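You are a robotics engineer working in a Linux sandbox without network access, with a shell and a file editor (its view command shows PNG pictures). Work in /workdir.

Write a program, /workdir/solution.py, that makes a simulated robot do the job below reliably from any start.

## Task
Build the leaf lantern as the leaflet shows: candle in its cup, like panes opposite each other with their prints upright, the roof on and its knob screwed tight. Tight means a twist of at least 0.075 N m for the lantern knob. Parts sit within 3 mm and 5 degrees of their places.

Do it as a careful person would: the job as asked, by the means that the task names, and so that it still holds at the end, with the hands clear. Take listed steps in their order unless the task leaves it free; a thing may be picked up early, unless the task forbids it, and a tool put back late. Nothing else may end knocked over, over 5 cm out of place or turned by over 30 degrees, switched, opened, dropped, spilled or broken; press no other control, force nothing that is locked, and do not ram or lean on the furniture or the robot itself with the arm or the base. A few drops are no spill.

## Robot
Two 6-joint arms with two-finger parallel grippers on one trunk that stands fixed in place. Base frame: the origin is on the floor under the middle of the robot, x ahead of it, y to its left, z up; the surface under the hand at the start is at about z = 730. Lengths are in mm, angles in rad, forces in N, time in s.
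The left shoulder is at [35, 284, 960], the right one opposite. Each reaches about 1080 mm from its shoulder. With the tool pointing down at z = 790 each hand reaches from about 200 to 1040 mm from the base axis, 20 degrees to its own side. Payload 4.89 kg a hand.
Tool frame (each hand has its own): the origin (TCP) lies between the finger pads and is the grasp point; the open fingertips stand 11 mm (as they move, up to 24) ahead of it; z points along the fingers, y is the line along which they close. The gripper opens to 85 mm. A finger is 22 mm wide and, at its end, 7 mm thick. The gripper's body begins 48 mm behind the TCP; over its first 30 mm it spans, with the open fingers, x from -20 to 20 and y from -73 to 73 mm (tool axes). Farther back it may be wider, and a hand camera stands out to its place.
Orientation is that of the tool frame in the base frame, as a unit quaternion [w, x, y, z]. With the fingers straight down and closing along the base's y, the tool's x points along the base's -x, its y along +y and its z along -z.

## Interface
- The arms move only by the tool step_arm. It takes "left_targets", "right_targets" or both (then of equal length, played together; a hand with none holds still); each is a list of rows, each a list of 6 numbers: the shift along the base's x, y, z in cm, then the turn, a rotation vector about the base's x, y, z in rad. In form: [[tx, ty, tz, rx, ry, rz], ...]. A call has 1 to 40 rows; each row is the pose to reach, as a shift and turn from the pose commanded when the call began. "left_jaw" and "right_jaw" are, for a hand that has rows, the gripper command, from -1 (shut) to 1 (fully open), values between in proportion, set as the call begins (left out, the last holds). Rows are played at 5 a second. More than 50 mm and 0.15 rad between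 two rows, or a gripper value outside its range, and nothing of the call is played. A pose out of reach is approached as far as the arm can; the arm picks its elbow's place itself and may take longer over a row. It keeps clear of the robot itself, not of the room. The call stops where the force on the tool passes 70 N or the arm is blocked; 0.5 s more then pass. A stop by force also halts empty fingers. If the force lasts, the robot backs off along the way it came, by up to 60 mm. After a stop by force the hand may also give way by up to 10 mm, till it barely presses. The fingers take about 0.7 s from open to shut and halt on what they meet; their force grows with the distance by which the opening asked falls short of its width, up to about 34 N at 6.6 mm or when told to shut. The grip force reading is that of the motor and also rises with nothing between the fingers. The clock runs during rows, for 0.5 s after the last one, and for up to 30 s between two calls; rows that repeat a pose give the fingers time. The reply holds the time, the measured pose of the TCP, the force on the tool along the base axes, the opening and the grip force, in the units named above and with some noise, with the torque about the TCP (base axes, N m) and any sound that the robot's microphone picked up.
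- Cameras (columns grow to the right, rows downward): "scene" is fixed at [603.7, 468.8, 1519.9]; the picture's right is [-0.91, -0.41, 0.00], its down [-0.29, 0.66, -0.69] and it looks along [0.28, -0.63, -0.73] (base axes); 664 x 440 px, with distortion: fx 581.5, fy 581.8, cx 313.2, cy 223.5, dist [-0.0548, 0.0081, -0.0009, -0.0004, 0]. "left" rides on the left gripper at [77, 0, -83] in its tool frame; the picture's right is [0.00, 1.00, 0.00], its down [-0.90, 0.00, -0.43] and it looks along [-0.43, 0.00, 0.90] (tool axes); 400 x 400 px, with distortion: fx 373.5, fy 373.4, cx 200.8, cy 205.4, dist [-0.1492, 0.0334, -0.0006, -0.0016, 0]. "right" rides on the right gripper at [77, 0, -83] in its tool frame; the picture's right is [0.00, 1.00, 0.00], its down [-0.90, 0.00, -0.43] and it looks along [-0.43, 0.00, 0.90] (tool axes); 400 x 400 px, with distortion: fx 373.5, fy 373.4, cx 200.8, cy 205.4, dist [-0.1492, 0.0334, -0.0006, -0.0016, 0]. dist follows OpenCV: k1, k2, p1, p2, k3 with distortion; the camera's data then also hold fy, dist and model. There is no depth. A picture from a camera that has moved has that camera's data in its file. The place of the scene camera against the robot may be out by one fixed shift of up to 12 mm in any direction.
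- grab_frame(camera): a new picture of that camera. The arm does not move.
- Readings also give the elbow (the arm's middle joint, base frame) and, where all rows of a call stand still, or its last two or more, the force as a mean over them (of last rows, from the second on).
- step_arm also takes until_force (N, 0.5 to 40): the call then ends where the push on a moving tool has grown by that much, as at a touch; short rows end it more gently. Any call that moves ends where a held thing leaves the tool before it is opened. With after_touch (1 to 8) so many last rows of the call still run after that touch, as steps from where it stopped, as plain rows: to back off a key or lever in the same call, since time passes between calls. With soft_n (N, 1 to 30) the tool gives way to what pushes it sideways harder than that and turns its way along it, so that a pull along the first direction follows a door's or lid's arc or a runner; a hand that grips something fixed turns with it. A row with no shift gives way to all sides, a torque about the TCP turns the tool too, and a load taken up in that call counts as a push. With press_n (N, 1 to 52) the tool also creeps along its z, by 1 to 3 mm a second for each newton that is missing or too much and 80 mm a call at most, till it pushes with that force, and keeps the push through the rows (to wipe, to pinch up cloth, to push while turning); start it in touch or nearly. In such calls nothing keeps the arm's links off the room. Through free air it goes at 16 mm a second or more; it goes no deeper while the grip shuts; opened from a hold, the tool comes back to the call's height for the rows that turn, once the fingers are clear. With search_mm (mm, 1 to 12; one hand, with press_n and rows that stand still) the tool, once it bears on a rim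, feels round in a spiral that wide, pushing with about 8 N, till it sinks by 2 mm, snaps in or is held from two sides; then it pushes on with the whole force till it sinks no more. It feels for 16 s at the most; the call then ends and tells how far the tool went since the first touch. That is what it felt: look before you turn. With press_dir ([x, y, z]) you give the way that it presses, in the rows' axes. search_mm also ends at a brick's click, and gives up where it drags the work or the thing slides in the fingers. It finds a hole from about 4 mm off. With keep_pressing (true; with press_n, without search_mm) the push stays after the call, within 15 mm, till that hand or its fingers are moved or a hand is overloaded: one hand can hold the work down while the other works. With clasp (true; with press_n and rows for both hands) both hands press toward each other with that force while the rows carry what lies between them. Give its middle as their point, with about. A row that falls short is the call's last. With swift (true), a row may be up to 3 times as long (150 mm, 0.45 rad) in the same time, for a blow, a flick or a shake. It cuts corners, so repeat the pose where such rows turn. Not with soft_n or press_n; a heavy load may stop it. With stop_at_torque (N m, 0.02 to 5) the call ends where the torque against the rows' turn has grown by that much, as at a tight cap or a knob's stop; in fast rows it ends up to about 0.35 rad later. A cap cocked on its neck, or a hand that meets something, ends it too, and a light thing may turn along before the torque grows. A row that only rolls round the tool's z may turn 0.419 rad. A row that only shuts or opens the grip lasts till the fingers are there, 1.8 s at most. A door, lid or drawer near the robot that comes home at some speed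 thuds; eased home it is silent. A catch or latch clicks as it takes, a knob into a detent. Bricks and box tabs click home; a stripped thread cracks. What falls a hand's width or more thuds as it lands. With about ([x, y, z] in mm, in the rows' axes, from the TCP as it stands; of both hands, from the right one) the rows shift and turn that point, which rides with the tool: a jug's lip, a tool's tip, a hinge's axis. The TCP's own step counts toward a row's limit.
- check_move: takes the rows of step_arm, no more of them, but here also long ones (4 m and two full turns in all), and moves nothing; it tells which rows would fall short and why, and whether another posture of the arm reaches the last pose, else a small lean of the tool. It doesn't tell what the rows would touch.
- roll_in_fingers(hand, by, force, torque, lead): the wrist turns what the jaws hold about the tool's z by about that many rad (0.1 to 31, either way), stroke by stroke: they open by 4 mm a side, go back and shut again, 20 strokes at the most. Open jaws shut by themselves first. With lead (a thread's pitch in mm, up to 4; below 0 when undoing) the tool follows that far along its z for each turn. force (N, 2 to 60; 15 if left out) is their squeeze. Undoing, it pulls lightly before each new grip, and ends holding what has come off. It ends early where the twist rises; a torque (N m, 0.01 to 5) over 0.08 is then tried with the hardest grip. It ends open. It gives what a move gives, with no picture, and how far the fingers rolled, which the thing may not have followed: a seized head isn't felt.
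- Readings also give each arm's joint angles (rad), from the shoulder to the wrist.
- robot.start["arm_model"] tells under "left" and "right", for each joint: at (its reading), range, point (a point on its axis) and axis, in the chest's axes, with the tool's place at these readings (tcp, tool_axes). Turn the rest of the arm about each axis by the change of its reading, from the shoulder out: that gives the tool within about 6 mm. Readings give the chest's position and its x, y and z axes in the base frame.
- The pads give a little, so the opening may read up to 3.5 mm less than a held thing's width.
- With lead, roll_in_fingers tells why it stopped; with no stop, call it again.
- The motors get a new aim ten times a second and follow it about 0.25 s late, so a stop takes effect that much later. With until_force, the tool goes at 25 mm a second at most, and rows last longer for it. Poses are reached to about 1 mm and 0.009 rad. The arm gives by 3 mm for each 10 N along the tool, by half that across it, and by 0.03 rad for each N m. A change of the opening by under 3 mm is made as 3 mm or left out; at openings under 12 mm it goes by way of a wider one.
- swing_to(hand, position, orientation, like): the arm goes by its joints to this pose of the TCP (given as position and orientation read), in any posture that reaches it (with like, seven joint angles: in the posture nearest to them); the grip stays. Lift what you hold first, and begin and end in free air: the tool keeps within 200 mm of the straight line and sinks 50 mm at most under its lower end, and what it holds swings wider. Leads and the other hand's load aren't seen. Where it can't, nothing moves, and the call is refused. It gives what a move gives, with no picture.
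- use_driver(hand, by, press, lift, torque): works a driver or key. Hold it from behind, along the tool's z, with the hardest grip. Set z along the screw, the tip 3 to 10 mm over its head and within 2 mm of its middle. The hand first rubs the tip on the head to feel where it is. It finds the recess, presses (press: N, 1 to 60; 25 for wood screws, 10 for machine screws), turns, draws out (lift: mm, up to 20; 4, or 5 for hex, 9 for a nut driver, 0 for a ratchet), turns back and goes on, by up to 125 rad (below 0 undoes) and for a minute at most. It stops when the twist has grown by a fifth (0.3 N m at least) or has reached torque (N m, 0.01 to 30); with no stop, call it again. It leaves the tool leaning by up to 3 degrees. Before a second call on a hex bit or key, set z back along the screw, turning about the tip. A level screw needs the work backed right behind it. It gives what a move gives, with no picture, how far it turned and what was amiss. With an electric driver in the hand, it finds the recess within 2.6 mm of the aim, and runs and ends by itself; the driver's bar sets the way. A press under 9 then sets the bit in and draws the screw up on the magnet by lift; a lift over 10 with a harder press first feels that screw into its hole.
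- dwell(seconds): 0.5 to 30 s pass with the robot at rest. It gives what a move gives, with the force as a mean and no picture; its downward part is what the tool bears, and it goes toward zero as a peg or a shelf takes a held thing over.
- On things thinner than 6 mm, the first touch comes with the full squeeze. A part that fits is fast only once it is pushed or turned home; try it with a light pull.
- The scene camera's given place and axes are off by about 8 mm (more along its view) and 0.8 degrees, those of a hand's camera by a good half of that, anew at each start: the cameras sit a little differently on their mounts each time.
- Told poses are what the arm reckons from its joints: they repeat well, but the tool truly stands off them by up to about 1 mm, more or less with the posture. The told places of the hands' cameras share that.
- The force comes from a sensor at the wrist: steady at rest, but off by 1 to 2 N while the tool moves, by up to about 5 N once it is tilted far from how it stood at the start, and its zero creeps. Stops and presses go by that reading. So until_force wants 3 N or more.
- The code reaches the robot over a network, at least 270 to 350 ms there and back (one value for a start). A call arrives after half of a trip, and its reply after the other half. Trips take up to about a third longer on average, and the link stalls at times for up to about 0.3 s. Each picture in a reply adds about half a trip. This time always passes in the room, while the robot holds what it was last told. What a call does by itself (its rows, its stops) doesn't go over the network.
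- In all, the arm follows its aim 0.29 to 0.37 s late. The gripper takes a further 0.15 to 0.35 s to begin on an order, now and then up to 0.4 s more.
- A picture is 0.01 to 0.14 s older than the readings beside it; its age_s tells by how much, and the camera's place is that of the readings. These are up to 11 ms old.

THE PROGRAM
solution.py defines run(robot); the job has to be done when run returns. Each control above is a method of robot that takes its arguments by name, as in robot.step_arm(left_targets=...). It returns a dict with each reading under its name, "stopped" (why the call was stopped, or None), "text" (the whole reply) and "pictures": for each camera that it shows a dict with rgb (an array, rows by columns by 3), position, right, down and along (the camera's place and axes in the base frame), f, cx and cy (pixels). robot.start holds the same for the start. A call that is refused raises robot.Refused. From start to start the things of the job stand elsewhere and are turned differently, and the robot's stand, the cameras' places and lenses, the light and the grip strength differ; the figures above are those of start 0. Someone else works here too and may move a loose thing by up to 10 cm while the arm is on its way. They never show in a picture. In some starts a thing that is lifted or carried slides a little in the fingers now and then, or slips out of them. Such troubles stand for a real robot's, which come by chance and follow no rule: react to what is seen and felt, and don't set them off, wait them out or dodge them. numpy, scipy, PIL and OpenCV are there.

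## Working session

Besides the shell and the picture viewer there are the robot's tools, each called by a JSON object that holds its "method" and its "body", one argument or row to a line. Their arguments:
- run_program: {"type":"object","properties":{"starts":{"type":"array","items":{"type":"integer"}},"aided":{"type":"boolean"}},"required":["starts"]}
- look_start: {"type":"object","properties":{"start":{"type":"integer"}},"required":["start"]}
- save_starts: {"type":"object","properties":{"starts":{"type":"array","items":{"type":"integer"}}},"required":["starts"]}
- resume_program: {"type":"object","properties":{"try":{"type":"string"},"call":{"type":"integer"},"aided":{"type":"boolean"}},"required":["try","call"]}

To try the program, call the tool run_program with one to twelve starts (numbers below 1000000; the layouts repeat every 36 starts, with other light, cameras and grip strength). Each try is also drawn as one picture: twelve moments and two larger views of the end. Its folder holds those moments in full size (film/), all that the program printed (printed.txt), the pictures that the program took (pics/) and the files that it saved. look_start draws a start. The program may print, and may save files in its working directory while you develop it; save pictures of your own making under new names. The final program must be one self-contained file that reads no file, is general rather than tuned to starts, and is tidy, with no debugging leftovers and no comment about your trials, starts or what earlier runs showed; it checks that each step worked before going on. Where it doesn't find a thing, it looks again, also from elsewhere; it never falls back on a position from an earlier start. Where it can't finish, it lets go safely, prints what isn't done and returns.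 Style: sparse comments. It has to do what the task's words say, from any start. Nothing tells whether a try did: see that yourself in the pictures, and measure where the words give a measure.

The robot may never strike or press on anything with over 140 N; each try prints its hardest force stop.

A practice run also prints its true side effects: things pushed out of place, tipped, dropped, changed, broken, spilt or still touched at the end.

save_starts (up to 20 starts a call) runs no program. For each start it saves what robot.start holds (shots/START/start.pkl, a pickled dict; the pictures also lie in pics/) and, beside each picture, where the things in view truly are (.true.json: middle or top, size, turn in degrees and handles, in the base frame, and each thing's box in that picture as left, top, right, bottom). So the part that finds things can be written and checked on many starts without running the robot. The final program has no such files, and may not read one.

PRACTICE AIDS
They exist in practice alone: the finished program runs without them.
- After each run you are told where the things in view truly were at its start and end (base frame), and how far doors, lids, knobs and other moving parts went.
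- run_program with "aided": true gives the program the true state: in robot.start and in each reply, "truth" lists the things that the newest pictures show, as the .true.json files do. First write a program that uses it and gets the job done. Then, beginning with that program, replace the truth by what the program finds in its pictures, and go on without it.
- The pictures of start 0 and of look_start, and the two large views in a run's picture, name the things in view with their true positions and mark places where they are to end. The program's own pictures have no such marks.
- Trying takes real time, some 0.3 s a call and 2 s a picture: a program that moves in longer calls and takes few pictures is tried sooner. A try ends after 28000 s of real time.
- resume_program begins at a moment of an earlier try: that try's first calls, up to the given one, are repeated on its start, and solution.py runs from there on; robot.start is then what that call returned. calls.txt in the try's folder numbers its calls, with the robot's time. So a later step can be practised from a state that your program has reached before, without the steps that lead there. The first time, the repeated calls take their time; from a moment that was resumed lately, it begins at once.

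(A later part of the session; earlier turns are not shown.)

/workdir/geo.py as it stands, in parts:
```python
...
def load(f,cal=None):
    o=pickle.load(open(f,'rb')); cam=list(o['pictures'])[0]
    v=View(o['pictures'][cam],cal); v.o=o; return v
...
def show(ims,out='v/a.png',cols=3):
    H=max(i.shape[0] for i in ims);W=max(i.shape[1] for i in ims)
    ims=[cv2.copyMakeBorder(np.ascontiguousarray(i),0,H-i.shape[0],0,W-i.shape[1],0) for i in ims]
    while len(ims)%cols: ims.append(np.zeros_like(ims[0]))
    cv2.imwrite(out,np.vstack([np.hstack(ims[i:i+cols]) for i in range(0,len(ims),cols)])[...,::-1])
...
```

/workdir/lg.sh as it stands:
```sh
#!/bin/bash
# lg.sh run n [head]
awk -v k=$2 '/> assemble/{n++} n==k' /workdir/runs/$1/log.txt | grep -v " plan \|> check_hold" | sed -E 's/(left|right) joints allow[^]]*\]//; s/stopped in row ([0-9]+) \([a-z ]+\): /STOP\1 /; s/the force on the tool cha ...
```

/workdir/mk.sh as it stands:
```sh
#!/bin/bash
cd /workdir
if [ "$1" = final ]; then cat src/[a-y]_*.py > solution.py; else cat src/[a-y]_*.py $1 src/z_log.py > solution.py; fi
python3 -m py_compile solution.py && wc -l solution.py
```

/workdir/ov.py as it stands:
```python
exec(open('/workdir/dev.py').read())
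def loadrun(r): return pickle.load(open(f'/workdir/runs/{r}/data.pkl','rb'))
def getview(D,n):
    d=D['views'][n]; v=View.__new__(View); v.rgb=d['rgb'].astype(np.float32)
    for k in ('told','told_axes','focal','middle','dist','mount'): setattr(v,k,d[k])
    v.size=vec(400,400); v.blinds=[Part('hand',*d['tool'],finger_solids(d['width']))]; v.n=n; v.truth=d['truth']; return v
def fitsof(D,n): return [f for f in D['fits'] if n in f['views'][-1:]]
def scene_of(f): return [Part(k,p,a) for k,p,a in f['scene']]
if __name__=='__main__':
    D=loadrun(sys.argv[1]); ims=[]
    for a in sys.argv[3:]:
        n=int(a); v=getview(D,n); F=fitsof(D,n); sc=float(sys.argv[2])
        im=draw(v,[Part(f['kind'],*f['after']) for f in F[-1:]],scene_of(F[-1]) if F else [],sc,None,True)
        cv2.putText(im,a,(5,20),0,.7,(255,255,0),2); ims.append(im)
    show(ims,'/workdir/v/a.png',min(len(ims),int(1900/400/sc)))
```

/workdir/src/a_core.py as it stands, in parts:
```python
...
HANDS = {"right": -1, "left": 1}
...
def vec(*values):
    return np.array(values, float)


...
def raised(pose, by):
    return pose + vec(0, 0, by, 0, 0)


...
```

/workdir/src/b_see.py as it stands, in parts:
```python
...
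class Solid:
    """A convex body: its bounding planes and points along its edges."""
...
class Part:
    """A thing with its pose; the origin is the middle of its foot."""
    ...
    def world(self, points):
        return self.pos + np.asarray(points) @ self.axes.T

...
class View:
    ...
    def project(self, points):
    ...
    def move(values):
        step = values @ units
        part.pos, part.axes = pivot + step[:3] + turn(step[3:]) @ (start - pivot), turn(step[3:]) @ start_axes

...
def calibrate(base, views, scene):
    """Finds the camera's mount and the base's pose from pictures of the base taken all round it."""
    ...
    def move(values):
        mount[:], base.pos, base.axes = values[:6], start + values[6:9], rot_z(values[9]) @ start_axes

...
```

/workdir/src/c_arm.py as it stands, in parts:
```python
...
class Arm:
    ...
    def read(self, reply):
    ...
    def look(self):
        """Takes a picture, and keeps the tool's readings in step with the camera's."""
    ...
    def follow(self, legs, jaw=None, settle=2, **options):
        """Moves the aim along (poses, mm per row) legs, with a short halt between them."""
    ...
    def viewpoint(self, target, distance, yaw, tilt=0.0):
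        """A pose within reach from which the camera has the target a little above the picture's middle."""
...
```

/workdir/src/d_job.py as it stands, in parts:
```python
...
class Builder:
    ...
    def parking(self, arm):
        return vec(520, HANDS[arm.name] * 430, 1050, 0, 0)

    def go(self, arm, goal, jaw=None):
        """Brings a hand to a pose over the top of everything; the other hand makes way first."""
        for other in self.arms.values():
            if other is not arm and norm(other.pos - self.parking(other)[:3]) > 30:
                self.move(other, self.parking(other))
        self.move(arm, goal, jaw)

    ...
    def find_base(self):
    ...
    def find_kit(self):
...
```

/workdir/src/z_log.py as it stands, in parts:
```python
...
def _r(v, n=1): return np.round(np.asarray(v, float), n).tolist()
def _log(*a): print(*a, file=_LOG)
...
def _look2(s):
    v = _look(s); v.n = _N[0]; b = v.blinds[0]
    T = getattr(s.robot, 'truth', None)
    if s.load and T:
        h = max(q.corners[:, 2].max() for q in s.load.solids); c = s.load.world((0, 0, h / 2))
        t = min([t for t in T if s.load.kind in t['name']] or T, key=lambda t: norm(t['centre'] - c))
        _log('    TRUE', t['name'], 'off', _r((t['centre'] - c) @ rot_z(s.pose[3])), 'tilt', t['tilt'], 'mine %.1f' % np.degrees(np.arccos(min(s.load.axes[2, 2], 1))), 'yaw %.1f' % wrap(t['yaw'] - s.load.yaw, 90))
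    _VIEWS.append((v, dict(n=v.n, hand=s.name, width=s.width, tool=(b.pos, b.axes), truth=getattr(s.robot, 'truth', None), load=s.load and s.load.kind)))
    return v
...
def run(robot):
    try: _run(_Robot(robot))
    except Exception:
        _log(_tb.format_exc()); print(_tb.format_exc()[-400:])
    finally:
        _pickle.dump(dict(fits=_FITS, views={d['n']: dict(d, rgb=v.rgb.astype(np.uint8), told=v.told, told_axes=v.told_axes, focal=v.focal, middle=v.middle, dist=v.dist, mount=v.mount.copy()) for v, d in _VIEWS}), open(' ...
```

{"method": "run_program", "body": {
  "starts": [0,3,8,12,13,18,23,24],
  "aided": true
}}

```text
start 0: the program ran to its end; ended at 702 s after 247 calls; force stops 0; side effects: none; picture: runs/019_start0/film.png
truly, at the start (base frame, mm): lantern cup middle [877.0, 3.0, 751.0], turned -90.0 degrees; battery candle middle [877.0, -75.0, 772.0], turned -90.0 degrees; grooved post middle [752.0, -210.0, 796.0], turned -90.0 degrees; grooved post middle [752.0, -270.0, 796.0], turned -90.0 degrees; grooved post middle [812.0, -210.0, 796.0], turned -90.0 degrees; grooved post middle [812.0, -270.0, 796.0], turned -90.0 degrees; fern pane middle [738.0, 110.0, 785.0], turned -90.0 degrees; fern pane middle [902.0, 110.0, 785.0], turned -90.0 degrees; berry pane middle [790.0, 110.0, 785.0], turned -90.0 degrees; berry pane middle [846.0, 110.0, 785.0], turned -90.0 degrees; lantern roof middle [852.0, -390.0, 772.0], turned -90.0 degrees; lantern knob middle [877.0, -143.0, 755.0], turned -90.0 degrees; slate lantern base middle [742.0, -75.0, 757.0], turned -90.0 degrees; lantern board middle [812.0, -75.0, 744.0], turned -90.0 degrees
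truly, at the end (base frame, mm): lantern cup middle [743.0, -75.0, 777.0], turned -90.0 degrees; battery candle middle [742.0, -75.0, 805.0], turned -90.0 degrees; grooved post middle [790.0, -123.0, 804.0], turned -90.0 degrees; grooved post middle [790.0, -27.0, 804.0], turned -89.0 degrees; grooved post middle [694.0, -123.0, 804.0], turned -89.0 degrees; grooved post middle [694.0, -27.0, 804.0], turned -90.0 degrees; fern pane middle [694.0, -75.0, 811.0], turned -90.0 degrees; fern pane middle [790.0, -74.0, 811.0], turned -90.0 degrees; berry pane middle [742.0, -123.0, 811.0], turned 0.0 degrees; berry pane middle [741.0, -27.0, 811.0], turned 0.0 degrees; lantern roof middle [742.0, -75.0, 882.0], turned -89.0 degrees; lantern knob middle [742.0, -75.0, 917.0], turned -86.0 degrees

start 3: the program ran to its end; ended at 746 s after 261 calls; force stops 0; side effects: none; picture: runs/019_start3/film.png
truly, at the start (base frame, mm): lantern cup middle [877.0, 103.0, 751.0], turned -90.0 degrees; battery candle middle [877.0, 25.0, 772.0], turned -90.0 degrees; grooved post middle [752.0, -110.0, 796.0], turned -90.0 degrees; grooved post middle [752.0, -170.0, 796.0], turned -90.0 degrees; grooved post middle [812.0, -110.0, 796.0], turned -90.0 degrees; grooved post middle [812.0, -170.0, 796.0], turned -90.0 degrees; fern pane middle [738.0, 210.0, 785.0], turned -90.0 degrees; fern pane middle [902.0, 210.0, 785.0], turned -90.0 degrees; berry pane middle [790.0, 210.0, 785.0], turned -90.0 degrees; berry pane middle [846.0, 210.0, 785.0], turned -90.0 degrees; lantern roof middle [852.0, -290.0, 772.0], turned -90.0 degrees; lantern knob middle [877.0, -43.0, 755.0], turned -90.0 degrees; slate lantern base middle [742.0, 25.0, 757.0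], turned -90.0 degrees; lantern board middle [812.0, 25.0, 744.0], turned -90.0 degrees
truly, at the end (base frame, mm): lantern cup middle [742.0, 25.0, 777.0], turned -90.0 degrees; battery candle middle [743.0, 24.0, 805.0], turned -90.0 degrees; grooved post middle [790.0, 73.0, 804.0], turned -90.0 degrees; grooved post middle [790.0, -23.0, 804.0], turned -90.0 degrees; grooved post middle [694.0, -23.0, 804.0], turned -90.0 degrees; grooved post middle [694.0, 73.0, 804.0], turned -90.0 degrees; fern pane middle [694.0, 25.0, 811.0], turned -90.0 degrees; fern pane middle [790.0, 26.0, 811.0], turned -90.0 degrees; berry pane middle [742.0, -23.0, 811.0], turned 0.0 degrees; berry pane middle [743.0, 73.0, 811.0], turned 0.0 degrees; lantern roof middle [742.0, 25.0, 882.0], turned -90.0 degrees; lantern knob middle [742.0, 25.0, 917.0], turned -88.0 degrees

start 8: the program did not end by itself; ended at 386 s after 179 calls; force stops 0; side effects: none; picture: runs/019_start8/film.png
truly, at the start (base frame, mm): lantern cup middle [927.0, 103.0, 751.0], turned -90.0 degrees; battery candle middle [927.0, 25.0, 772.0], turned -90.0 degrees; grooved post middle [802.0, -110.0, 796.0], turned -90.0 degrees; grooved post middle [802.0, -170.0, 796.0], turned -90.0 degrees; grooved post middle [862.0, -110.0, 796.0], turned -90.0 degrees; grooved post middle [862.0, -170.0, 796.0], turned -90.0 degrees; fern pane middle [788.0, 210.0, 785.0], turned -90.0 degrees; fern pane middle [952.0, 210.0, 785.0], turned -90.0 degrees; berry pane middle [840.0, 210.0, 785.0], turned -90.0 degrees; berry pane middle [896.0, 210.0, 785.0], turned -90.0 degrees; lantern roof middle [902.0, -290.0, 772.0], turned -90.0 degrees; lantern knob middle [927.0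, -43.0, 755.0], turned -90.0 degrees
truly, at the end (base frame, mm): lantern cup middle [793.0, 25.0, 777.0], turned -90.0 degrees; battery candle middle [793.0, 25.0, 805.0], turned -90.0 degrees; grooved post middle [840.0, -23.0, 804.0], turned -90.0 degrees; grooved post middle [840.0, 73.0, 804.0], turned -89.0 degrees; grooved post middle [744.0, 73.0, 804.0], turned -89.0 degrees; fern pane middle [745.0, 25.0, 811.0], turned -90.0 degrees; fern pane middle [841.0, 25.0, 811.0], turned -90.0 degrees; berry pane middle [842.0, 211.0, 785.0], turned -90.0 degrees; berry pane middle [896.0, 210.0, 785.0], turned -90.0 degrees; lantern roof middle [902.0, -290.0, 772.0], turned -90.0 degrees; lantern knob middle [927.0, -43.0, 755.0], turned -90.0 degrees

start 12: the program ran to its end; ended at 179 s after 75 calls; force stops 0; side effects: none; picture: runs/019_start12/film.png
truly, at the start (base frame, mm): lantern cup middle [877.0, 103.0, 751.0], turned -90.0 degrees; battery candle middle [877.0, 25.0, 772.0], turned -90.0 degrees; grooved post middle [752.0, -110.0, 796.0], turned -90.0 degrees; grooved post middle [752.0, -170.0, 796.0], turned -90.0 degrees; grooved post middle [812.0, -110.0, 796.0], turned -90.0 degrees; grooved post middle [812.0, -170.0, 796.0], turned -90.0 degrees; fern pane middle [738.0, 210.0, 785.0], turned -90.0 degrees; fern pane middle [902.0, 210.0, 785.0], turned -90.0 degrees; berry pane middle [790.0, 210.0, 785.0], turned -90.0 degrees; berry pane middle [846.0, 210.0, 785.0], turned -90.0 degrees; lantern roof middle [852.0, -290.0, 772.0], turned -90.0 degrees; lantern knob middle [877.0, -43.0, 755.0], turned -90.0 degrees; slate lantern base middle [742.0, 25.0, 757.0], turned -90.0 degrees
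truly, at the end (base frame, mm): lantern cup middle [748.0, 32.0, 781.0], turned -69.0 degrees; battery candle middle [877.0, 25.0, 772.0], turned -90.0 degrees; grooved post middle [752.0, -110.0, 796.0], turned -90.0 degrees; grooved post middle [752.0, -170.0, 796.0], turned -90.0 degrees; grooved post middle [812.0, -110.0, 796.0], turned -90.0 degrees; grooved post middle [812.0, -170.0, 796.0], turned -90.0 degrees; fern pane middle [738.0, 210.0, 785.0], turned -90.0 degrees; fern pane middle [902.0, 210.0, 785.0], turned -90.0 degrees; berry pane middle [790.0, 210.0, 785.0], turned -90.0 degrees; berry pane middle [846.0, 210.0, 785.0], turned -90.0 degrees; lantern roof middle [852.0, -290.0, 772.0], turned -90.0 degrees; lantern knob middle [877.0, -43.0, 755.0], turned -90.0 degrees; slate lantern base middle [742.0, 25.0, 757.0], turned -90.0 degrees; lantern board middle [812.0, 25.0, 744.0], turned -90.0 degrees; lantern leaflet middle [1093.0, 39.0, 863.0], turned -90.0 degrees
Not finished: the cup was not found again

start 13: the program ran to its end; ended at 643 s after 293 calls; force stops 0; side effects: lantern berry1 is still touched; picture: runs/019_start13/film.png
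truly, at the start (base frame, mm): lantern cup middle [927.0, 103.0, 751.0], turned -90.0 degrees; battery candle middle [927.0, 25.0, 772.0], turned -90.0 degrees; grooved post middle [802.0, -110.0, 796.0], turned -90.0 degrees; grooved post middle [802.0, -170.0, 796.0], turned -90.0 degrees; grooved post middle [862.0, -110.0, 796.0], turned -90.0 degrees; grooved post middle [862.0, -170.0, 796.0], turned -90.0 degrees; fern pane middle [788.0, 210.0, 785.0], turned -90.0 degrees; fern pane middle [952.0, 210.0, 785.0], turned -90.0 degrees; berry pane middle [840.0, 210.0, 785.0], turned -90.0 degrees; berry pane middle [896.0, 210.0, 785.0], turned -90.0 degrees; lantern roof middle [902.0, -290.0, 772.0], turned -90.0 degrees; lantern knob middle [927.0, -43.0, 755.0], turned -90.0 degrees
truly, at the end (base frame, mm): lantern cup middle [792.0, 25.0, 777.0], turned -90.0 degrees; battery candle middle [792.0, 26.0, 805.0], turned -89.0 degrees; grooved post middle [840.0, 73.0, 804.0], turned -90.0 degrees; grooved post middle [840.0, -23.0, 804.0], turned -90.0 degrees; grooved post middle [744.0, -23.0, 804.0], turned -90.0 degrees; grooved post middle [744.0, 73.0, 804.0], turned -90.0 degrees; fern pane middle [744.0, 25.0, 811.0], turned -90.0 degrees; fern pane middle [840.0, 26.0, 811.0], turned -90.0 degrees; berry pane middle [792.0, -23.0, 811.0], turned 0.0 degrees; berry pane middle [789.0, 70.0, 929.0], turned 0.0 degrees; lantern roof middle [902.0, -290.0, 772.0], turned -90.0 degrees; lantern knob middle [927.0, -43.0, 755.0], turned -90.0 degrees; slate lantern base middle [792.0, 25.0, 757.0], turned -90.0 degrees; lantern board middle [862.0, 25.0, 744.0], turned -90.0 degrees; lantern leaflet middle [1143.0, 39.0, 863.0], turned -90.0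 degrees
Not finished: the pane does not go in

start 18: the program ran to its end; ended at 707 s after 248 calls; force stops 0; side effects: none; picture: runs/019_start18/film.png
truly, at the start (base frame, mm): lantern cup middle [927.0, 153.0, 751.0], turned -90.0 degrees; battery candle middle [927.0, 75.0, 772.0], turned -90.0 degrees; grooved post middle [802.0, -60.0, 796.0], turned -90.0 degrees; grooved post middle [802.0, -120.0, 796.0], turned -90.0 degrees; grooved post middle [862.0, -60.0, 796.0], turned -90.0 degrees; grooved post middle [862.0, -120.0, 796.0], turned -90.0 degrees; fern pane middle [788.0, 260.0, 785.0], turned -90.0 degrees; fern pane middle [952.0, 260.0, 785.0], turned -90.0 degrees; berry pane middle [840.0, 260.0, 785.0], turned -90.0 degrees; berry pane middle [896.0, 260.0, 785.0], turned -90.0 degrees; lantern roof middle [902.0, -240.0, 772.0], turned -90.0 degrees; lantern knob middle [927.0, 7.0, 755.0], turned -90.0 degrees
truly, at the end (base frame, mm): lantern cup middle [792.0, 75.0, 777.0], turned -90.0 degrees; battery candle middle [793.0, 75.0, 805.0], turned -90.0 degrees; grooved post middle [840.0, 27.0, 804.0], turned -90.0 degrees; grooved post middle [840.0, 123.0, 804.0], turned -90.0 degrees; grooved post middle [744.0, 123.0, 804.0], turned -90.0 degrees; grooved post middle [744.0, 27.0, 804.0], turned -89.0 degrees; fern pane middle [744.0, 75.0, 811.0], turned -90.0 degrees; fern pane middle [841.0, 75.0, 811.0], turned -90.0 degrees; berry pane middle [792.0, 27.0, 811.0], turned 0.0 degrees; berry pane middle [793.0, 123.0, 811.0], turned 0.0 degrees; lantern roof middle [792.0, 75.0, 882.0], turned -89.0 degrees; lantern knob middle [792.0, 75.0, 917.0], turned -89.0 degrees

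start 23: the program did not end by itself; ended at 502 s after 211 calls; force stops 0; side effects: none; picture: runs/019_start23/film.png
truly, at the start (base frame, mm): lantern cup middle [877.0, 103.0, 751.0], turned -90.0 degrees; battery candle middle [877.0, 25.0, 772.0], turned -90.0 degrees; grooved post middle [752.0, -110.0, 796.0], turned -90.0 degrees; grooved post middle [752.0, -170.0, 796.0], turned -90.0 degrees; grooved post middle [812.0, -110.0, 796.0], turned -90.0 degrees; grooved post middle [812.0, -170.0, 796.0], turned -90.0 degrees; fern pane middle [738.0, 210.0, 785.0], turned -90.0 degrees; fern pane middle [902.0, 210.0, 785.0], turned -90.0 degrees; berry pane middle [790.0, 210.0, 785.0], turned -90.0 degrees; berry pane middle [846.0, 210.0, 785.0], turned -90.0 degrees; lantern roof middle [852.0, -290.0, 772.0], turned -90.0 degrees; lantern knob middle [877.0, -43.0, 755.0], turned -90.0 degrees
truly, at the end (base frame, mm): lantern cup middle [742.0, 25.0, 777.0], turned -90.0 degrees; battery candle middle [743.0, 25.0, 805.0], turned -90.0 degrees; grooved post middle [790.0, 73.0, 804.0], turned -90.0 degrees; grooved post middle [790.0, -23.0, 804.0], turned -89.0 degrees; grooved post middle [694.0, 73.0, 804.0], turned -90.0 degrees; grooved post middle [694.0, -23.0, 804.0], turned -90.0 degrees; fern pane middle [694.0, 25.0, 811.0], turned -89.0 degrees; fern pane middle [789.0, 25.0, 811.0], turned -90.0 degrees; berry pane middle [742.0, -23.0, 811.0], turned 0.0 degrees; berry pane middle [741.0, 73.0, 811.0], turned 0.0 degrees; lantern roof middle [852.0, -290.0, 772.0], turned -90.0 degrees; lantern knob middle [877.0, -43.0, 755.0], turned -90.0 degrees; lantern board middle [812.0, 25.0, 744.0], turned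 -90.0 degrees; slate lantern base middle [742.0, 25.0, 757.0], turned -90.0 degrees; lantern leaflet middle [1093.0, 39.0, 863.0], turned -90.0 degrees

start 24: the program ran to its end; ended at 740 s after 249 calls; force stops 0; side effects: none; picture: runs/019_start24/film.png
truly, at the start (base frame, mm): lantern cup middle [927.0, 153.0, 751.0], turned -90.0 degrees; battery candle middle [927.0, 75.0, 772.0], turned -90.0 degrees; grooved post middle [802.0, -60.0, 796.0], turned -90.0 degrees; grooved post middle [802.0, -120.0, 796.0], turned -90.0 degrees; grooved post middle [862.0, -60.0, 796.0], turned -90.0 degrees; grooved post middle [862.0, -120.0, 796.0], turned -90.0 degrees; fern pane middle [788.0, 260.0, 785.0], turned -90.0 degrees; fern pane middle [952.0, 260.0, 785.0], turned -90.0 degrees; berry pane middle [840.0, 260.0, 785.0], turned -90.0 degrees; berry pane middle [896.0, 260.0, 785.0], turned -90.0 degrees; lantern roof middle [902.0, -240.0, 772.0], turned -90.0 degrees; lantern knob middle [927.0, 7.0, 755.0], turned -90.0 degrees
truly, at the end (base frame, mm): lantern cup middle [792.0, 75.0, 777.0], turned -90.0 degrees; battery candle middle [793.0, 75.0, 805.0], turned -90.0 degrees; grooved post middle [840.0, 123.0, 804.0], turned -90.0 degrees; grooved post middle [840.0, 27.0, 804.0], turned -180.0 degrees; grooved post middle [744.0, 27.0, 804.0], turned -90.0 degrees; grooved post middle [744.0, 123.0, 804.0], turned -89.0 degrees; fern pane middle [744.0, 75.0, 811.0], turned -90.0 degrees; fern pane middle [840.0, 75.0, 811.0], turned -90.0 degrees; berry pane middle [792.0, 26.0, 811.0], turned 0.0 degrees; berry pane middle [792.0, 123.0, 811.0], turned 0.0 degrees; lantern roof middle [792.0, 75.0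, 882.0], turned -89.0 degrees; lantern knob middle [792.0, 75.0, 917.0], turned -89.0 degrees
```

```bash
cd /workdir && sed -i 's/max(map(abs,o\[:2\]))>1.7 or abs(o\[2\])>2.9/max(map(abs,o[:2]))>2.6 or abs(o[2])>3.2/' st.py && ./st.py 019
```

```text
019_start0 steps 12 ['#247', 't702'] 
     10:pane hold 0.87 20.3
     10:pane #193 berry pane off [-7.1, 0.4, -13.6] tilt 5 mine 6.8 yaw 0.2
     10:pane #195 berry pane off [-9.5, 0.1, -12.8] tilt 12 mine 0.3 yaw -0.1
     10:pane hold 0.96 23.89
     10:pane tries2
019_start12 steps 1 ['#74', 't179'] ['Not finished: the cup was not found again']
     1:cup SLIP #47 t121 l n18  [741.4, 25.3, 827.3] stopped in row 18
     1:cup #47 again -> 
019_start13 steps 10 ['#293', 't643'] ['Not finished: the pane does not go in']
     2:candle #54 again -> dle@[986.5, 97.0, 740.6]', [791.88
     10:pane hold 0.96 7.09
     10:pane #207 berry pane off [-2.0, -0.6, -4.8] tilt 3 mine 7.1 yaw -0.3
     10:pane #209 berry pane off [-2.4, -0.3, -5.2] tilt 4 mine 0.4 yaw -0.6
     10:pane #212 berry pane off [-2.1, -1.2, -5.2] tilt 3 mine 7.0 yaw -0.6
     10:pane #214 berry pane off [-2.2, -1.0, -5.2] tilt 4 mine 0.2 yaw -0.4
     10:pane #218 berry pane off [-2.7, -1.2, -4.8] tilt 4 mine 0.3 yaw -0.4
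     10:pane #220 berry pane off [-2.0, -1.2, -5.4] tilt 4 mine 0.3 yaw -0.4
     10:pane hold 0.94 8.15
     10:pane hold 0.92 7.42
     10:pane #228 berry pane off [-1.9, -1.1, -4.1] tilt 3 mine 7.2 yaw -0.4
     10:pane #230 berry pane off [-2.3, -0.6, -3.6] tilt 4 mine 0.2 yaw -0.3
     10:pane #233 berry pane off [-2.4, -1.0, -4.1] tilt 3 mine 6.8 yaw -0.4
     10:pane #235 berry pane off [-2.7, -0.9, -3.8] tilt 4 mine 0.3 yaw -0.4
019_start18 steps 12 ['#248', 't707'] 
019_start23 steps 11 ['#210', 't501'] 
     9:pane #176 berry pane off [-0.2, 0.8, -5.4] tilt 0 mine 0.2 yaw 0.2
     9:pane #178 berry pane off [0.2, 0.4, -5.3] tilt 0 mine 0.2 yaw 0.2
     9:pane hold 0.88 3.07
     10:pane hold 0.9 5.49
     10:pane #200 berry pane off [-1.8, -0.1, -3.6] tilt 3 mine 0.4 yaw -0.4
     10:pane #202 berry pane off [-2.4, -0.1, -4.0] tilt 3 mine 0.0 yaw -0.3
     10:pane hold 0.92 5.64
     10:pane tries2
019_start24 steps 12 ['#249', 't740'] 
019_start3 steps 12 ['#261', 't746'] 
     3:post #76 grooved post off [-0.3, -0.7, -3.7] tilt 0 mine 0.1 yaw -0.1
     3:post #78 grooved post off [0.2, -0.6, -3.8] tilt 0 mine 0.1 yaw -0.1
     3:post hold 0.96 1.57
     8:pane VERIFY fit pane v [164, 166] share 0.85 pos [694.85, 25.01, 770.95] moved [0.3, -0.2, 2.68] rot [0.83, 0.01, -0.07] yaw 90.0 lean [0.0, -0.8]
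     9:pane SLIP #175 t382 l n27  [788.4, 193.5, 874.3] stopped in row 9
     9:pane #175 again -> e@[793.4, 210.9, 742.3]', [742.61,
     9:pane #189 berry pane off [-0.4, -0.9, -4.6] tilt 0 mine 0.4 yaw -0.1
     9:pane #191 berry pane off [-0.0, -0.8, -4.4] tilt 0 mine 0.4 yaw -0.1
     9:pane hold 0.9 1.86
     11:roof #224 lantern roof off [-0.2, -0.4, -7.6] tilt 1 mine 0.4 yaw -0.1
     11:roof #226 lantern roof off [-0.5, 0.5, -7.2] tilt 1 mine 0.3 yaw -0.1
     11:roof hold 0.74 3.59
019_start8 steps 9 ['#178', 't386'] 
     7:pane #140 fern pane off [0.4, 1.0, -18.1] tilt 0 mine 0.2 yaw -0.0
     7:pane #142 fern pane off [0.4, 1.0, -18.4] tilt 0 mine 0.2 yaw -0.0
     7:pane hold 0.98 10.01
     9:pane SLIP #175 t379 l n27  [836.5, 185.9, 878.4] stopped in row 9
     9:pane #175 again -> 
```

```bash
cd /workdir && for s in 8 23; do tail -3 runs/019_start$s/printed.txt; tail -2 runs/019_start$s/calls.txt | cut -c1-200; tail -2 runs/019_start$s/log.txt | cut -c1-200; ls runs/019_start$s; done; du -sh runs; df -h /workdir | tail -1; free -m; cat /sys/fs/cgroup/memory.events /sys/fs/cgroup/memory.max /sys/fs/cgroup/memory.peak 2>/dev/null; ./lg.sh 019_start13 10 64 | grep -v "err\|pic" | tail -28 | cut -c1-170
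```

```text
178 385.8 s step_arm
179 386.1 s grab_frame
    err [-0.18, 0.2, -0.33, 0.33, 0.04]
  #179 pic left
calls.txt
film
film.png
log.txt
pics
printed.txt
solution.py
210 500.8 s step_arm
211 501.2 s grab_frame
    err [-0.3, 0.16, 0.39, 0.07, -0.31]
  #211 pic right
calls.txt
film
film.png
log.txt
pics
printed.txt
solution.py
1.8G	runs
/dev/vda        252G  3.3G   78G   4% /
               total        used        free      shared  buff/cache   available
Mem:            3984         357        3407          13         444        3627
Swap:              0           0           0
    fit pane v [194] share 0.94 pos [896.95, 211.26, 740.68] moved [2.34, -0.06, 0.03] rot [0.33, -1.14, 0.46] yaw 90.2 lean [-1.5, -0.0]
  #195 t458 l n10 {'left_jaw': -0.48} [898.2, 210.6, 867.1] F [0.1, -0.5, -0.6] T [0.08, 0.03, 0.01] w 22.0 
    fit pane v [194, 196] share 0.93 pos [897.12, 211.19, 740.68] moved [0.17, -0.07, 0.01] rot [0.02, -0.16, 0.07] yaw 90.3 lean [-1.7, -0.0]
  #197 t462 l n15 {'until_force': 8} [896.9, 210.3, 816.9] F [-0.4, -0.7, 0.8] T [0.08, -0.07, 0.02] w 22.0 
    fit pane v [194, 198] share 0.94 pos [897.1, 211.18, 740.68] moved [-0.02, -0.01, -0.0] rot [-0.08, 0.01, -0.05] yaw 90.2 lean [-1.6, 0.0]
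  #199 t465 l n4 {'left_jaw': -1.0} [897.0, 210.3, 816.9] F [-0.3, -0.6, 0.9] T [0.05, -0.05, 0.0] w 2.8 
    fit pane v [200] share 1.00 pos [896.73, 210.43, 740.66] moved [0.01, -0.72, -0.0] rot [0.0, 0.0, 0.06] yaw 90.5 lean [-0.2, 0.1]
> carry ['left', [791.28, 73.92, 964.44, 0.29, -0.14]]
  #201 t472 l n25  [791.3, 73.0, 964.7] F [-0.5, 0.2, -0.9] T [-0.03, -0.02, 0.0] w 2.8 
< carry True
> insert ['left', [791.59, 73.92, 766.65], 180.35]
  #203 t475 l n6  [791.3, 72.8, 947.3] F [-0.4, -0.7, -0.3] T [0.07, -0.07, 0.02] w 2.8 
    fit pane v [202, 204] share 0.96 pos [796.08, 74.08, 876.52] moved [5.0, 0.1, 5.58] rot [0.04, -4.03, 0.07] yaw -179.7 lean [-4.0, -0.4]
< check_hold [0.96, 7.09]
  #205 t478 l n29 {'until_force': 3.5} [784.2, 72.6, 936.9] F [0.6, -1.1, 0.6] T [0.13, 0.1, 0.04] w 2.8 STOP8 force by as much as was asked; the commanded pose now lies 
  #206 t480 l n5  [783.9, 72.9, 959.8] F [0.4, -1.0, -0.4] T [0.17, 0.05, 0.0] w 2.8 
  #208 t483 l n6  [791.5, 73.6, 941.3] F [-0.6, -0.8, 0.3] T [0.08, -0.09, 0.01] w 2.8 
    fit pane v [207, 209] share 0.89 pos [791.45, 74.45, 870.57] moved [0.32, -0.04, 0.24] rot [0.07, -0.16, 0.06] yaw -179.3 lean [0.1, -0.3]
< check_hold [0.89, 0.39]
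  #210 t486 l n28 {'until_force': 3.5} [785.5, 72.9, 937.2] F [-0.3, -0.3, 0.5] T [0.04, -0.01, 0.01] w 2.8 STOP8 force by as much as was asked; the commanded pose now li
  #211 t488 l n5  [784.9, 73.4, 959.1] F [-0.5, -0.4, -1.2] T [0.05, -0.08, -0.03] w 2.8 
  #213 t491 l n6  [793.3, 73.3, 941.3] F [-1.0, -1.0, 0.4] T [0.13, -0.1, 0.0] w 2.8 
    fit pane v [212, 214] share 0.89 pos [793.04, 74.02, 869.88] moved [-0.01, 0.06, -0.45] rot [0.04, 0.11, 0.06] yaw -179.5 lean [0.3, 0.1]
< check_hold [0.89, 0.36]
  #215 t498 l n28 {'until_force': 3.5} [791.0, 74.3, 910.6] F [-0.3, -0.8, 0.3] T [0.1, -0.04, 0.0] w 2.8 
  #216 t502 l n28 {'until_force': 3.5} [794.6, 73.8, 859.3] F [0.6, -0.8, 0.1] T [0.08, -0.14, 0.01] w 2.8 STOP15 force by as much as was asked; the commanded pose now li
  #217 t509 l n15  [792.7, 73.6, 958.9] F [-0.9, -0.7, 0.1] T [0.13, -0.14, -0.02] w 2.8 
  #219 t512 l n6  [788.1, 73.7, 941.5] F [-0.9, -0.6, -0.2] T [0.08, -0.12, 0.01] w 2.8 
```

```bash
cd /workdir && cat > /tmp/h3.py <<'E'
exec(open('/workdir/ov.py').read().split("if __name__")[0])
ims=[]
for r,ns in (('019_start13',(200,202,204,209)),('019_start0',(186,188,190,195))):
    D=loadrun(r)
    for n in ns:
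        if n not in D['views']: print(r,n,'none'); continue
        v=getview(D,n); F=[f for f in D['fits'] if f['views'][-1]==n]
        raw=cv2.resize(v.rgb.astype(np.uint8),None,fx=3,fy=3,interpolation=cv2.INTER_CUBIC)[240:840,490:730].copy()
        if F:
            p=Part('pane',*F[-1]['after']); c=v.project(p.world(p.solids[0].corners))*3+1-[490,240]
            for q in c: cv2.circle(raw,tuple(int(x) for x in q),3,(255,0,0),-1)
        cv2.putText(raw,str(n),(5,20),0,.7,(255,0,255),2); ims.append(raw)
show(ims,'/workdir/v/a.png',8)
E
python3 /tmp/h3.py
```

```text
(no output)
```

View /workdir/v/a.png

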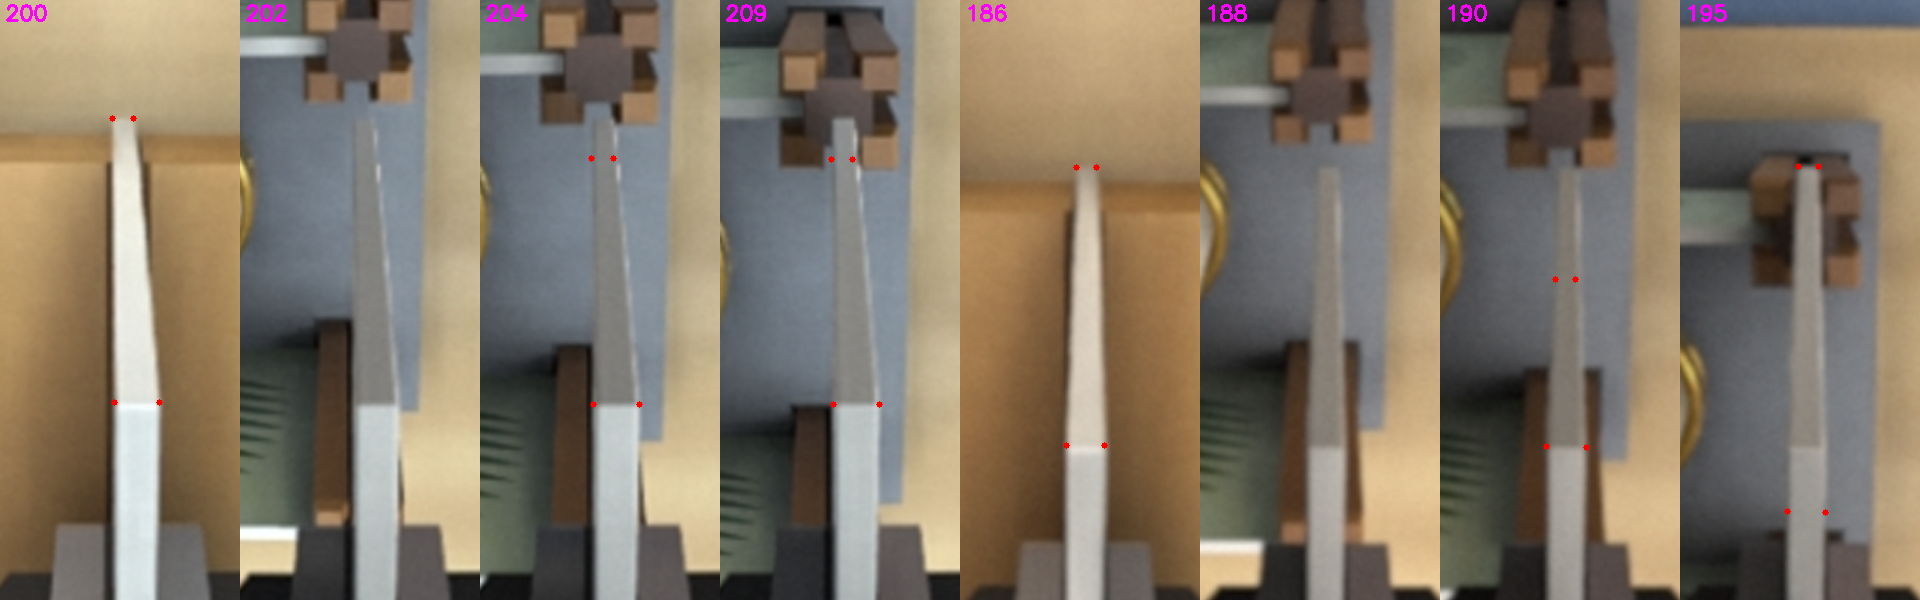

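```bash
cd /workdir && python3 - <<'E'
p='src/z_log.py'; s=open(p).read()
s=s.replace("_VIEWS.append((v, dict(n=v.n, hand=s.name, width=s.width, tool=(b.pos, b.axes), truth=getattr(s.robot, 'truth', None), load=s.load and s.load.kind)))",
"_VIEWS.append(dict(n=v.n, hand=s.name, width=s.width, tool=(b.pos, b.axes), truth=getattr(s.robot, 'truth', None), load=s.load and s.load.kind, jpg=cv2.imencode('.png', v.rgb.astype(np.uint8))[1], told=v.told.copy(), told_axes=v.told_axes, focal=v.focal, middle=v.middle, dist=v.dist, mount=v.mount.copy(), blinds=v.blinds))")
a=s.index("        _pickle.dump(")
s=s[:a]+"""        import resource; _log('MEM', resource.getrusage(0).ru_maxrss // 1000, 'cpu', round(resource.getrusage(0).ru_utime))
        _pickle.dump(dict(fits=_FITS, views={d['n']: dict(d, blinds=[(b.pos, b.axes, [q.corners for q in b.solids]) for b in d['blinds']]) for d in _VIEWS}), open('data.pkl', 'wb'))
"""
open(p,'w').write(s)
p='ov.py'; s=open(p).read()
s=s.replace("v.rgb=d['rgb'].astype(np.float32)","v.rgb=(d['rgb'] if 'rgb' in d else cv2.imdecode(d['jpg'],-1)).astype(np.float32)")
s=s.replace("v.n=n; v.truth","v.blinds=[Part('hand',p,a,[Solid(c,keep=nothing) for c in cs]) for p,a,cs in d['blinds']] if 'blinds' in d else v.blinds; v.n=n; v.truth")
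open(p,'w').write(s)
E
cat > src/dev_push.py <<'E'


def run(robot):
    b = Builder(robot); b.find_base(); b.calibrate(); b.find_kit()
    b.parking = lambda arm: arm.viewpoint(b.base.world((0, 0, 110)), 540, -45 * HANDS[arm.name], 40)
    for a in b.arms.values(): b.move(a, b.parking(a), 85); _log('PARK', _r(a.pose), _r(a.reply[a.name + '_joint angles'], 2), a.reply[a.name + '_elbow'])
    for a in b.arms.values(): a.look()
    a = b.arms['left']; p = np.r_[b.base.world((-85, 0, 14 + 24)), 90, 0]
    b.go(a, raised(p, 40), 0); a.follow([(p, 5)], until_force=8)
    b.arms['right'].look()
    a.follow([(p + vec(30, 0, 0, 0, 0), 2)], until_force=20)
    a.follow([(p, 5), (raised(p, 100), 10)])
    b.arms['right'].look()
E
./mk.sh src/dev_push.py; rm -rf runs/00[3-9]_* runs/01[01]_* runs/01[4-7]_*/pics
```

```text
1152 solution.py
```

{"method": "run_program", "body": {
  "starts": [3],
  "aided": true
}}

```text
start 3: the program ran to its end; ended at 119 s after 47 calls; force stops 0; side effects: none; picture: runs/020_start3/film.png
truly, at the start (base frame, mm): lantern cup middle [877.0, 103.0, 751.0], turned -90.0 degrees; battery candle middle [877.0, 25.0, 772.0], turned -90.0 degrees; grooved post middle [752.0, -110.0, 796.0], turned -90.0 degrees; grooved post middle [752.0, -170.0, 796.0], turned -90.0 degrees; grooved post middle [812.0, -110.0, 796.0], turned -90.0 degrees; grooved post middle [812.0, -170.0, 796.0], turned -90.0 degrees; fern pane middle [738.0, 210.0, 785.0], turned -90.0 degrees; fern pane middle [902.0, 210.0, 785.0], turned -90.0 degrees; berry pane middle [790.0, 210.0, 785.0], turned -90.0 degrees; berry pane middle [846.0, 210.0, 785.0], turned -90.0 degrees; lantern roof middle [852.0, -290.0, 772.0], turned -90.0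 degrees; lantern knob middle [877.0, -43.0, 755.0], turned -90.0 degrees; slate lantern base middle [742.0, 25.0, 757.0], turned -90.0 degrees; lantern board middle [812.0, 25.0, 744.0], turned -90.0 degrees
truly, at the end (base frame, mm): lantern cup middle [877.0, 103.0, 751.0], turned -90.0 degrees; battery candle middle [877.0, 25.0, 772.0], turned -90.0 degrees; grooved post middle [752.0, -110.0, 796.0], turned -90.0 degrees; grooved post middle [752.0, -170.0, 796.0], turned -90.0 degrees; grooved post middle [812.0, -110.0, 796.0], turned -90.0 degrees; grooved post middle [812.0, -170.0, 796.0], turned -90.0 degrees; fern pane middle [739.0, 210.0, 785.0], turned -90.0 degrees; fern pane middle [902.0, 210.0, 785.0], turned -90.0 degrees; berry pane middle [790.0, 210.0, 785.0], turned -90.0 degrees; berry pane middle [846.0, 210.0, 785.0], turned -90.0 degrees; lantern roof middle [852.0, -290.0, 772.0], turned -90.0 degrees; lantern knob middle [877.0, -43.0, 755.0], turned -90.0 degrees; slate lantern base middle [745.0, 25.0, 757.0], turned -90.0 degrees; lantern board middle [812.0, 25.0, 744.0], turned -90.0 degrees; lantern leaflet middle [1093.0, 39.0, 863.0], turned -90.0 degrees
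```

```bash
cd /workdir && grep -v "fit\|err" runs/020_start3/log.txt | tail -14 | cut -c1-220; python3 - <<'E'
exec(open('/workdir/ov.py').read().split("if __name__")[0])
D=loadrun('020_start3'); ns=sorted(D['views'])[-4:-1]
show([cv2.resize(getview(D,n).rgb.astype(np.uint8),None,fx=1.3,fy=1.3) for n in ns],'/workdir/v/a.png',3)
print(np.round(pickle.load(open('/workdir/shots/3/start.pkl','rb'))['arm_model']['left']['range'],2).tolist())
E
```

```text
< find_kit [['pane@[902.2, 211.5, 742.4]', 'pane@[739.8, 211.8, 742.4]'], ['pane@[788.1, 210.4, 742.4]', 'pane@[844.8, 211.1, 742.4]']]
  #38 t98 r n12 {'right_jaw': 1.0} [492.7, -222.8, 1112.5] F [-2.1, 2.5, 1.1] T [-0.35, -0.06, -0.27] w 85.1 
PARK [492.9, -223.2, 1112.6, 44.8, 39.9] [-0.14, -0.39, 0.0, 2.22, 2.3, 1.04, -0.8] [-99.9, -389.9, 1352.9]
  #39 t102 l n12 {'left_jaw': 1.0} [492.5, 274.5, 1111.2] F [-0.3, 0.4, 0.6] T [-0.11, -0.05, -0.05] w 85.1 
PARK [493.0, 274.7, 1113.0, -45.0, 39.9] [-0.32, -0.44, 0.0, 2.22, 2.14, 0.96, -0.99] [-109.0, 357.1, 1344.9]
  #40 pic right
  #41 pic left
  #42 t108 l n24 {'left_jaw': -1.0} [657.0, 24.5, 818.7] F [0.0, -0.1, 0.3] T [-0.03, 0.02, 0.0] w 0.0 
  #43 t112 l n11 {'until_force': 8} [656.8, 24.8, 778.5] F [0.5, -0.1, 0.6] T [-0.03, 0.06, 0.01] w 0.0 
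  #44 pic right
  #45 t114 l n18 {'until_force': 20} [665.4, 24.6, 778.1] F [0.1, -0.8, 0.2] T [0.09, 0.01, -0.01] w 0.0 stopped in row 9 (left hand): the force on the tool changed by as much as was asked; the commanded pose now lies on
  #46 t118 l n15  [657.0, 25.6, 879.4] F [0.2, 0.0, -0.2] T [-0.03, 0.03, -0.01] w 0.0 
  #47 pic right
MEM 315 cpu 13
[[-2.97, 2.97], [-1.66, 1.95], [0.0, 0.0], [0.03, 2.86], [-1.15, 4.76], [-2.97, 2.97], [-3.05, 3.05]]
```

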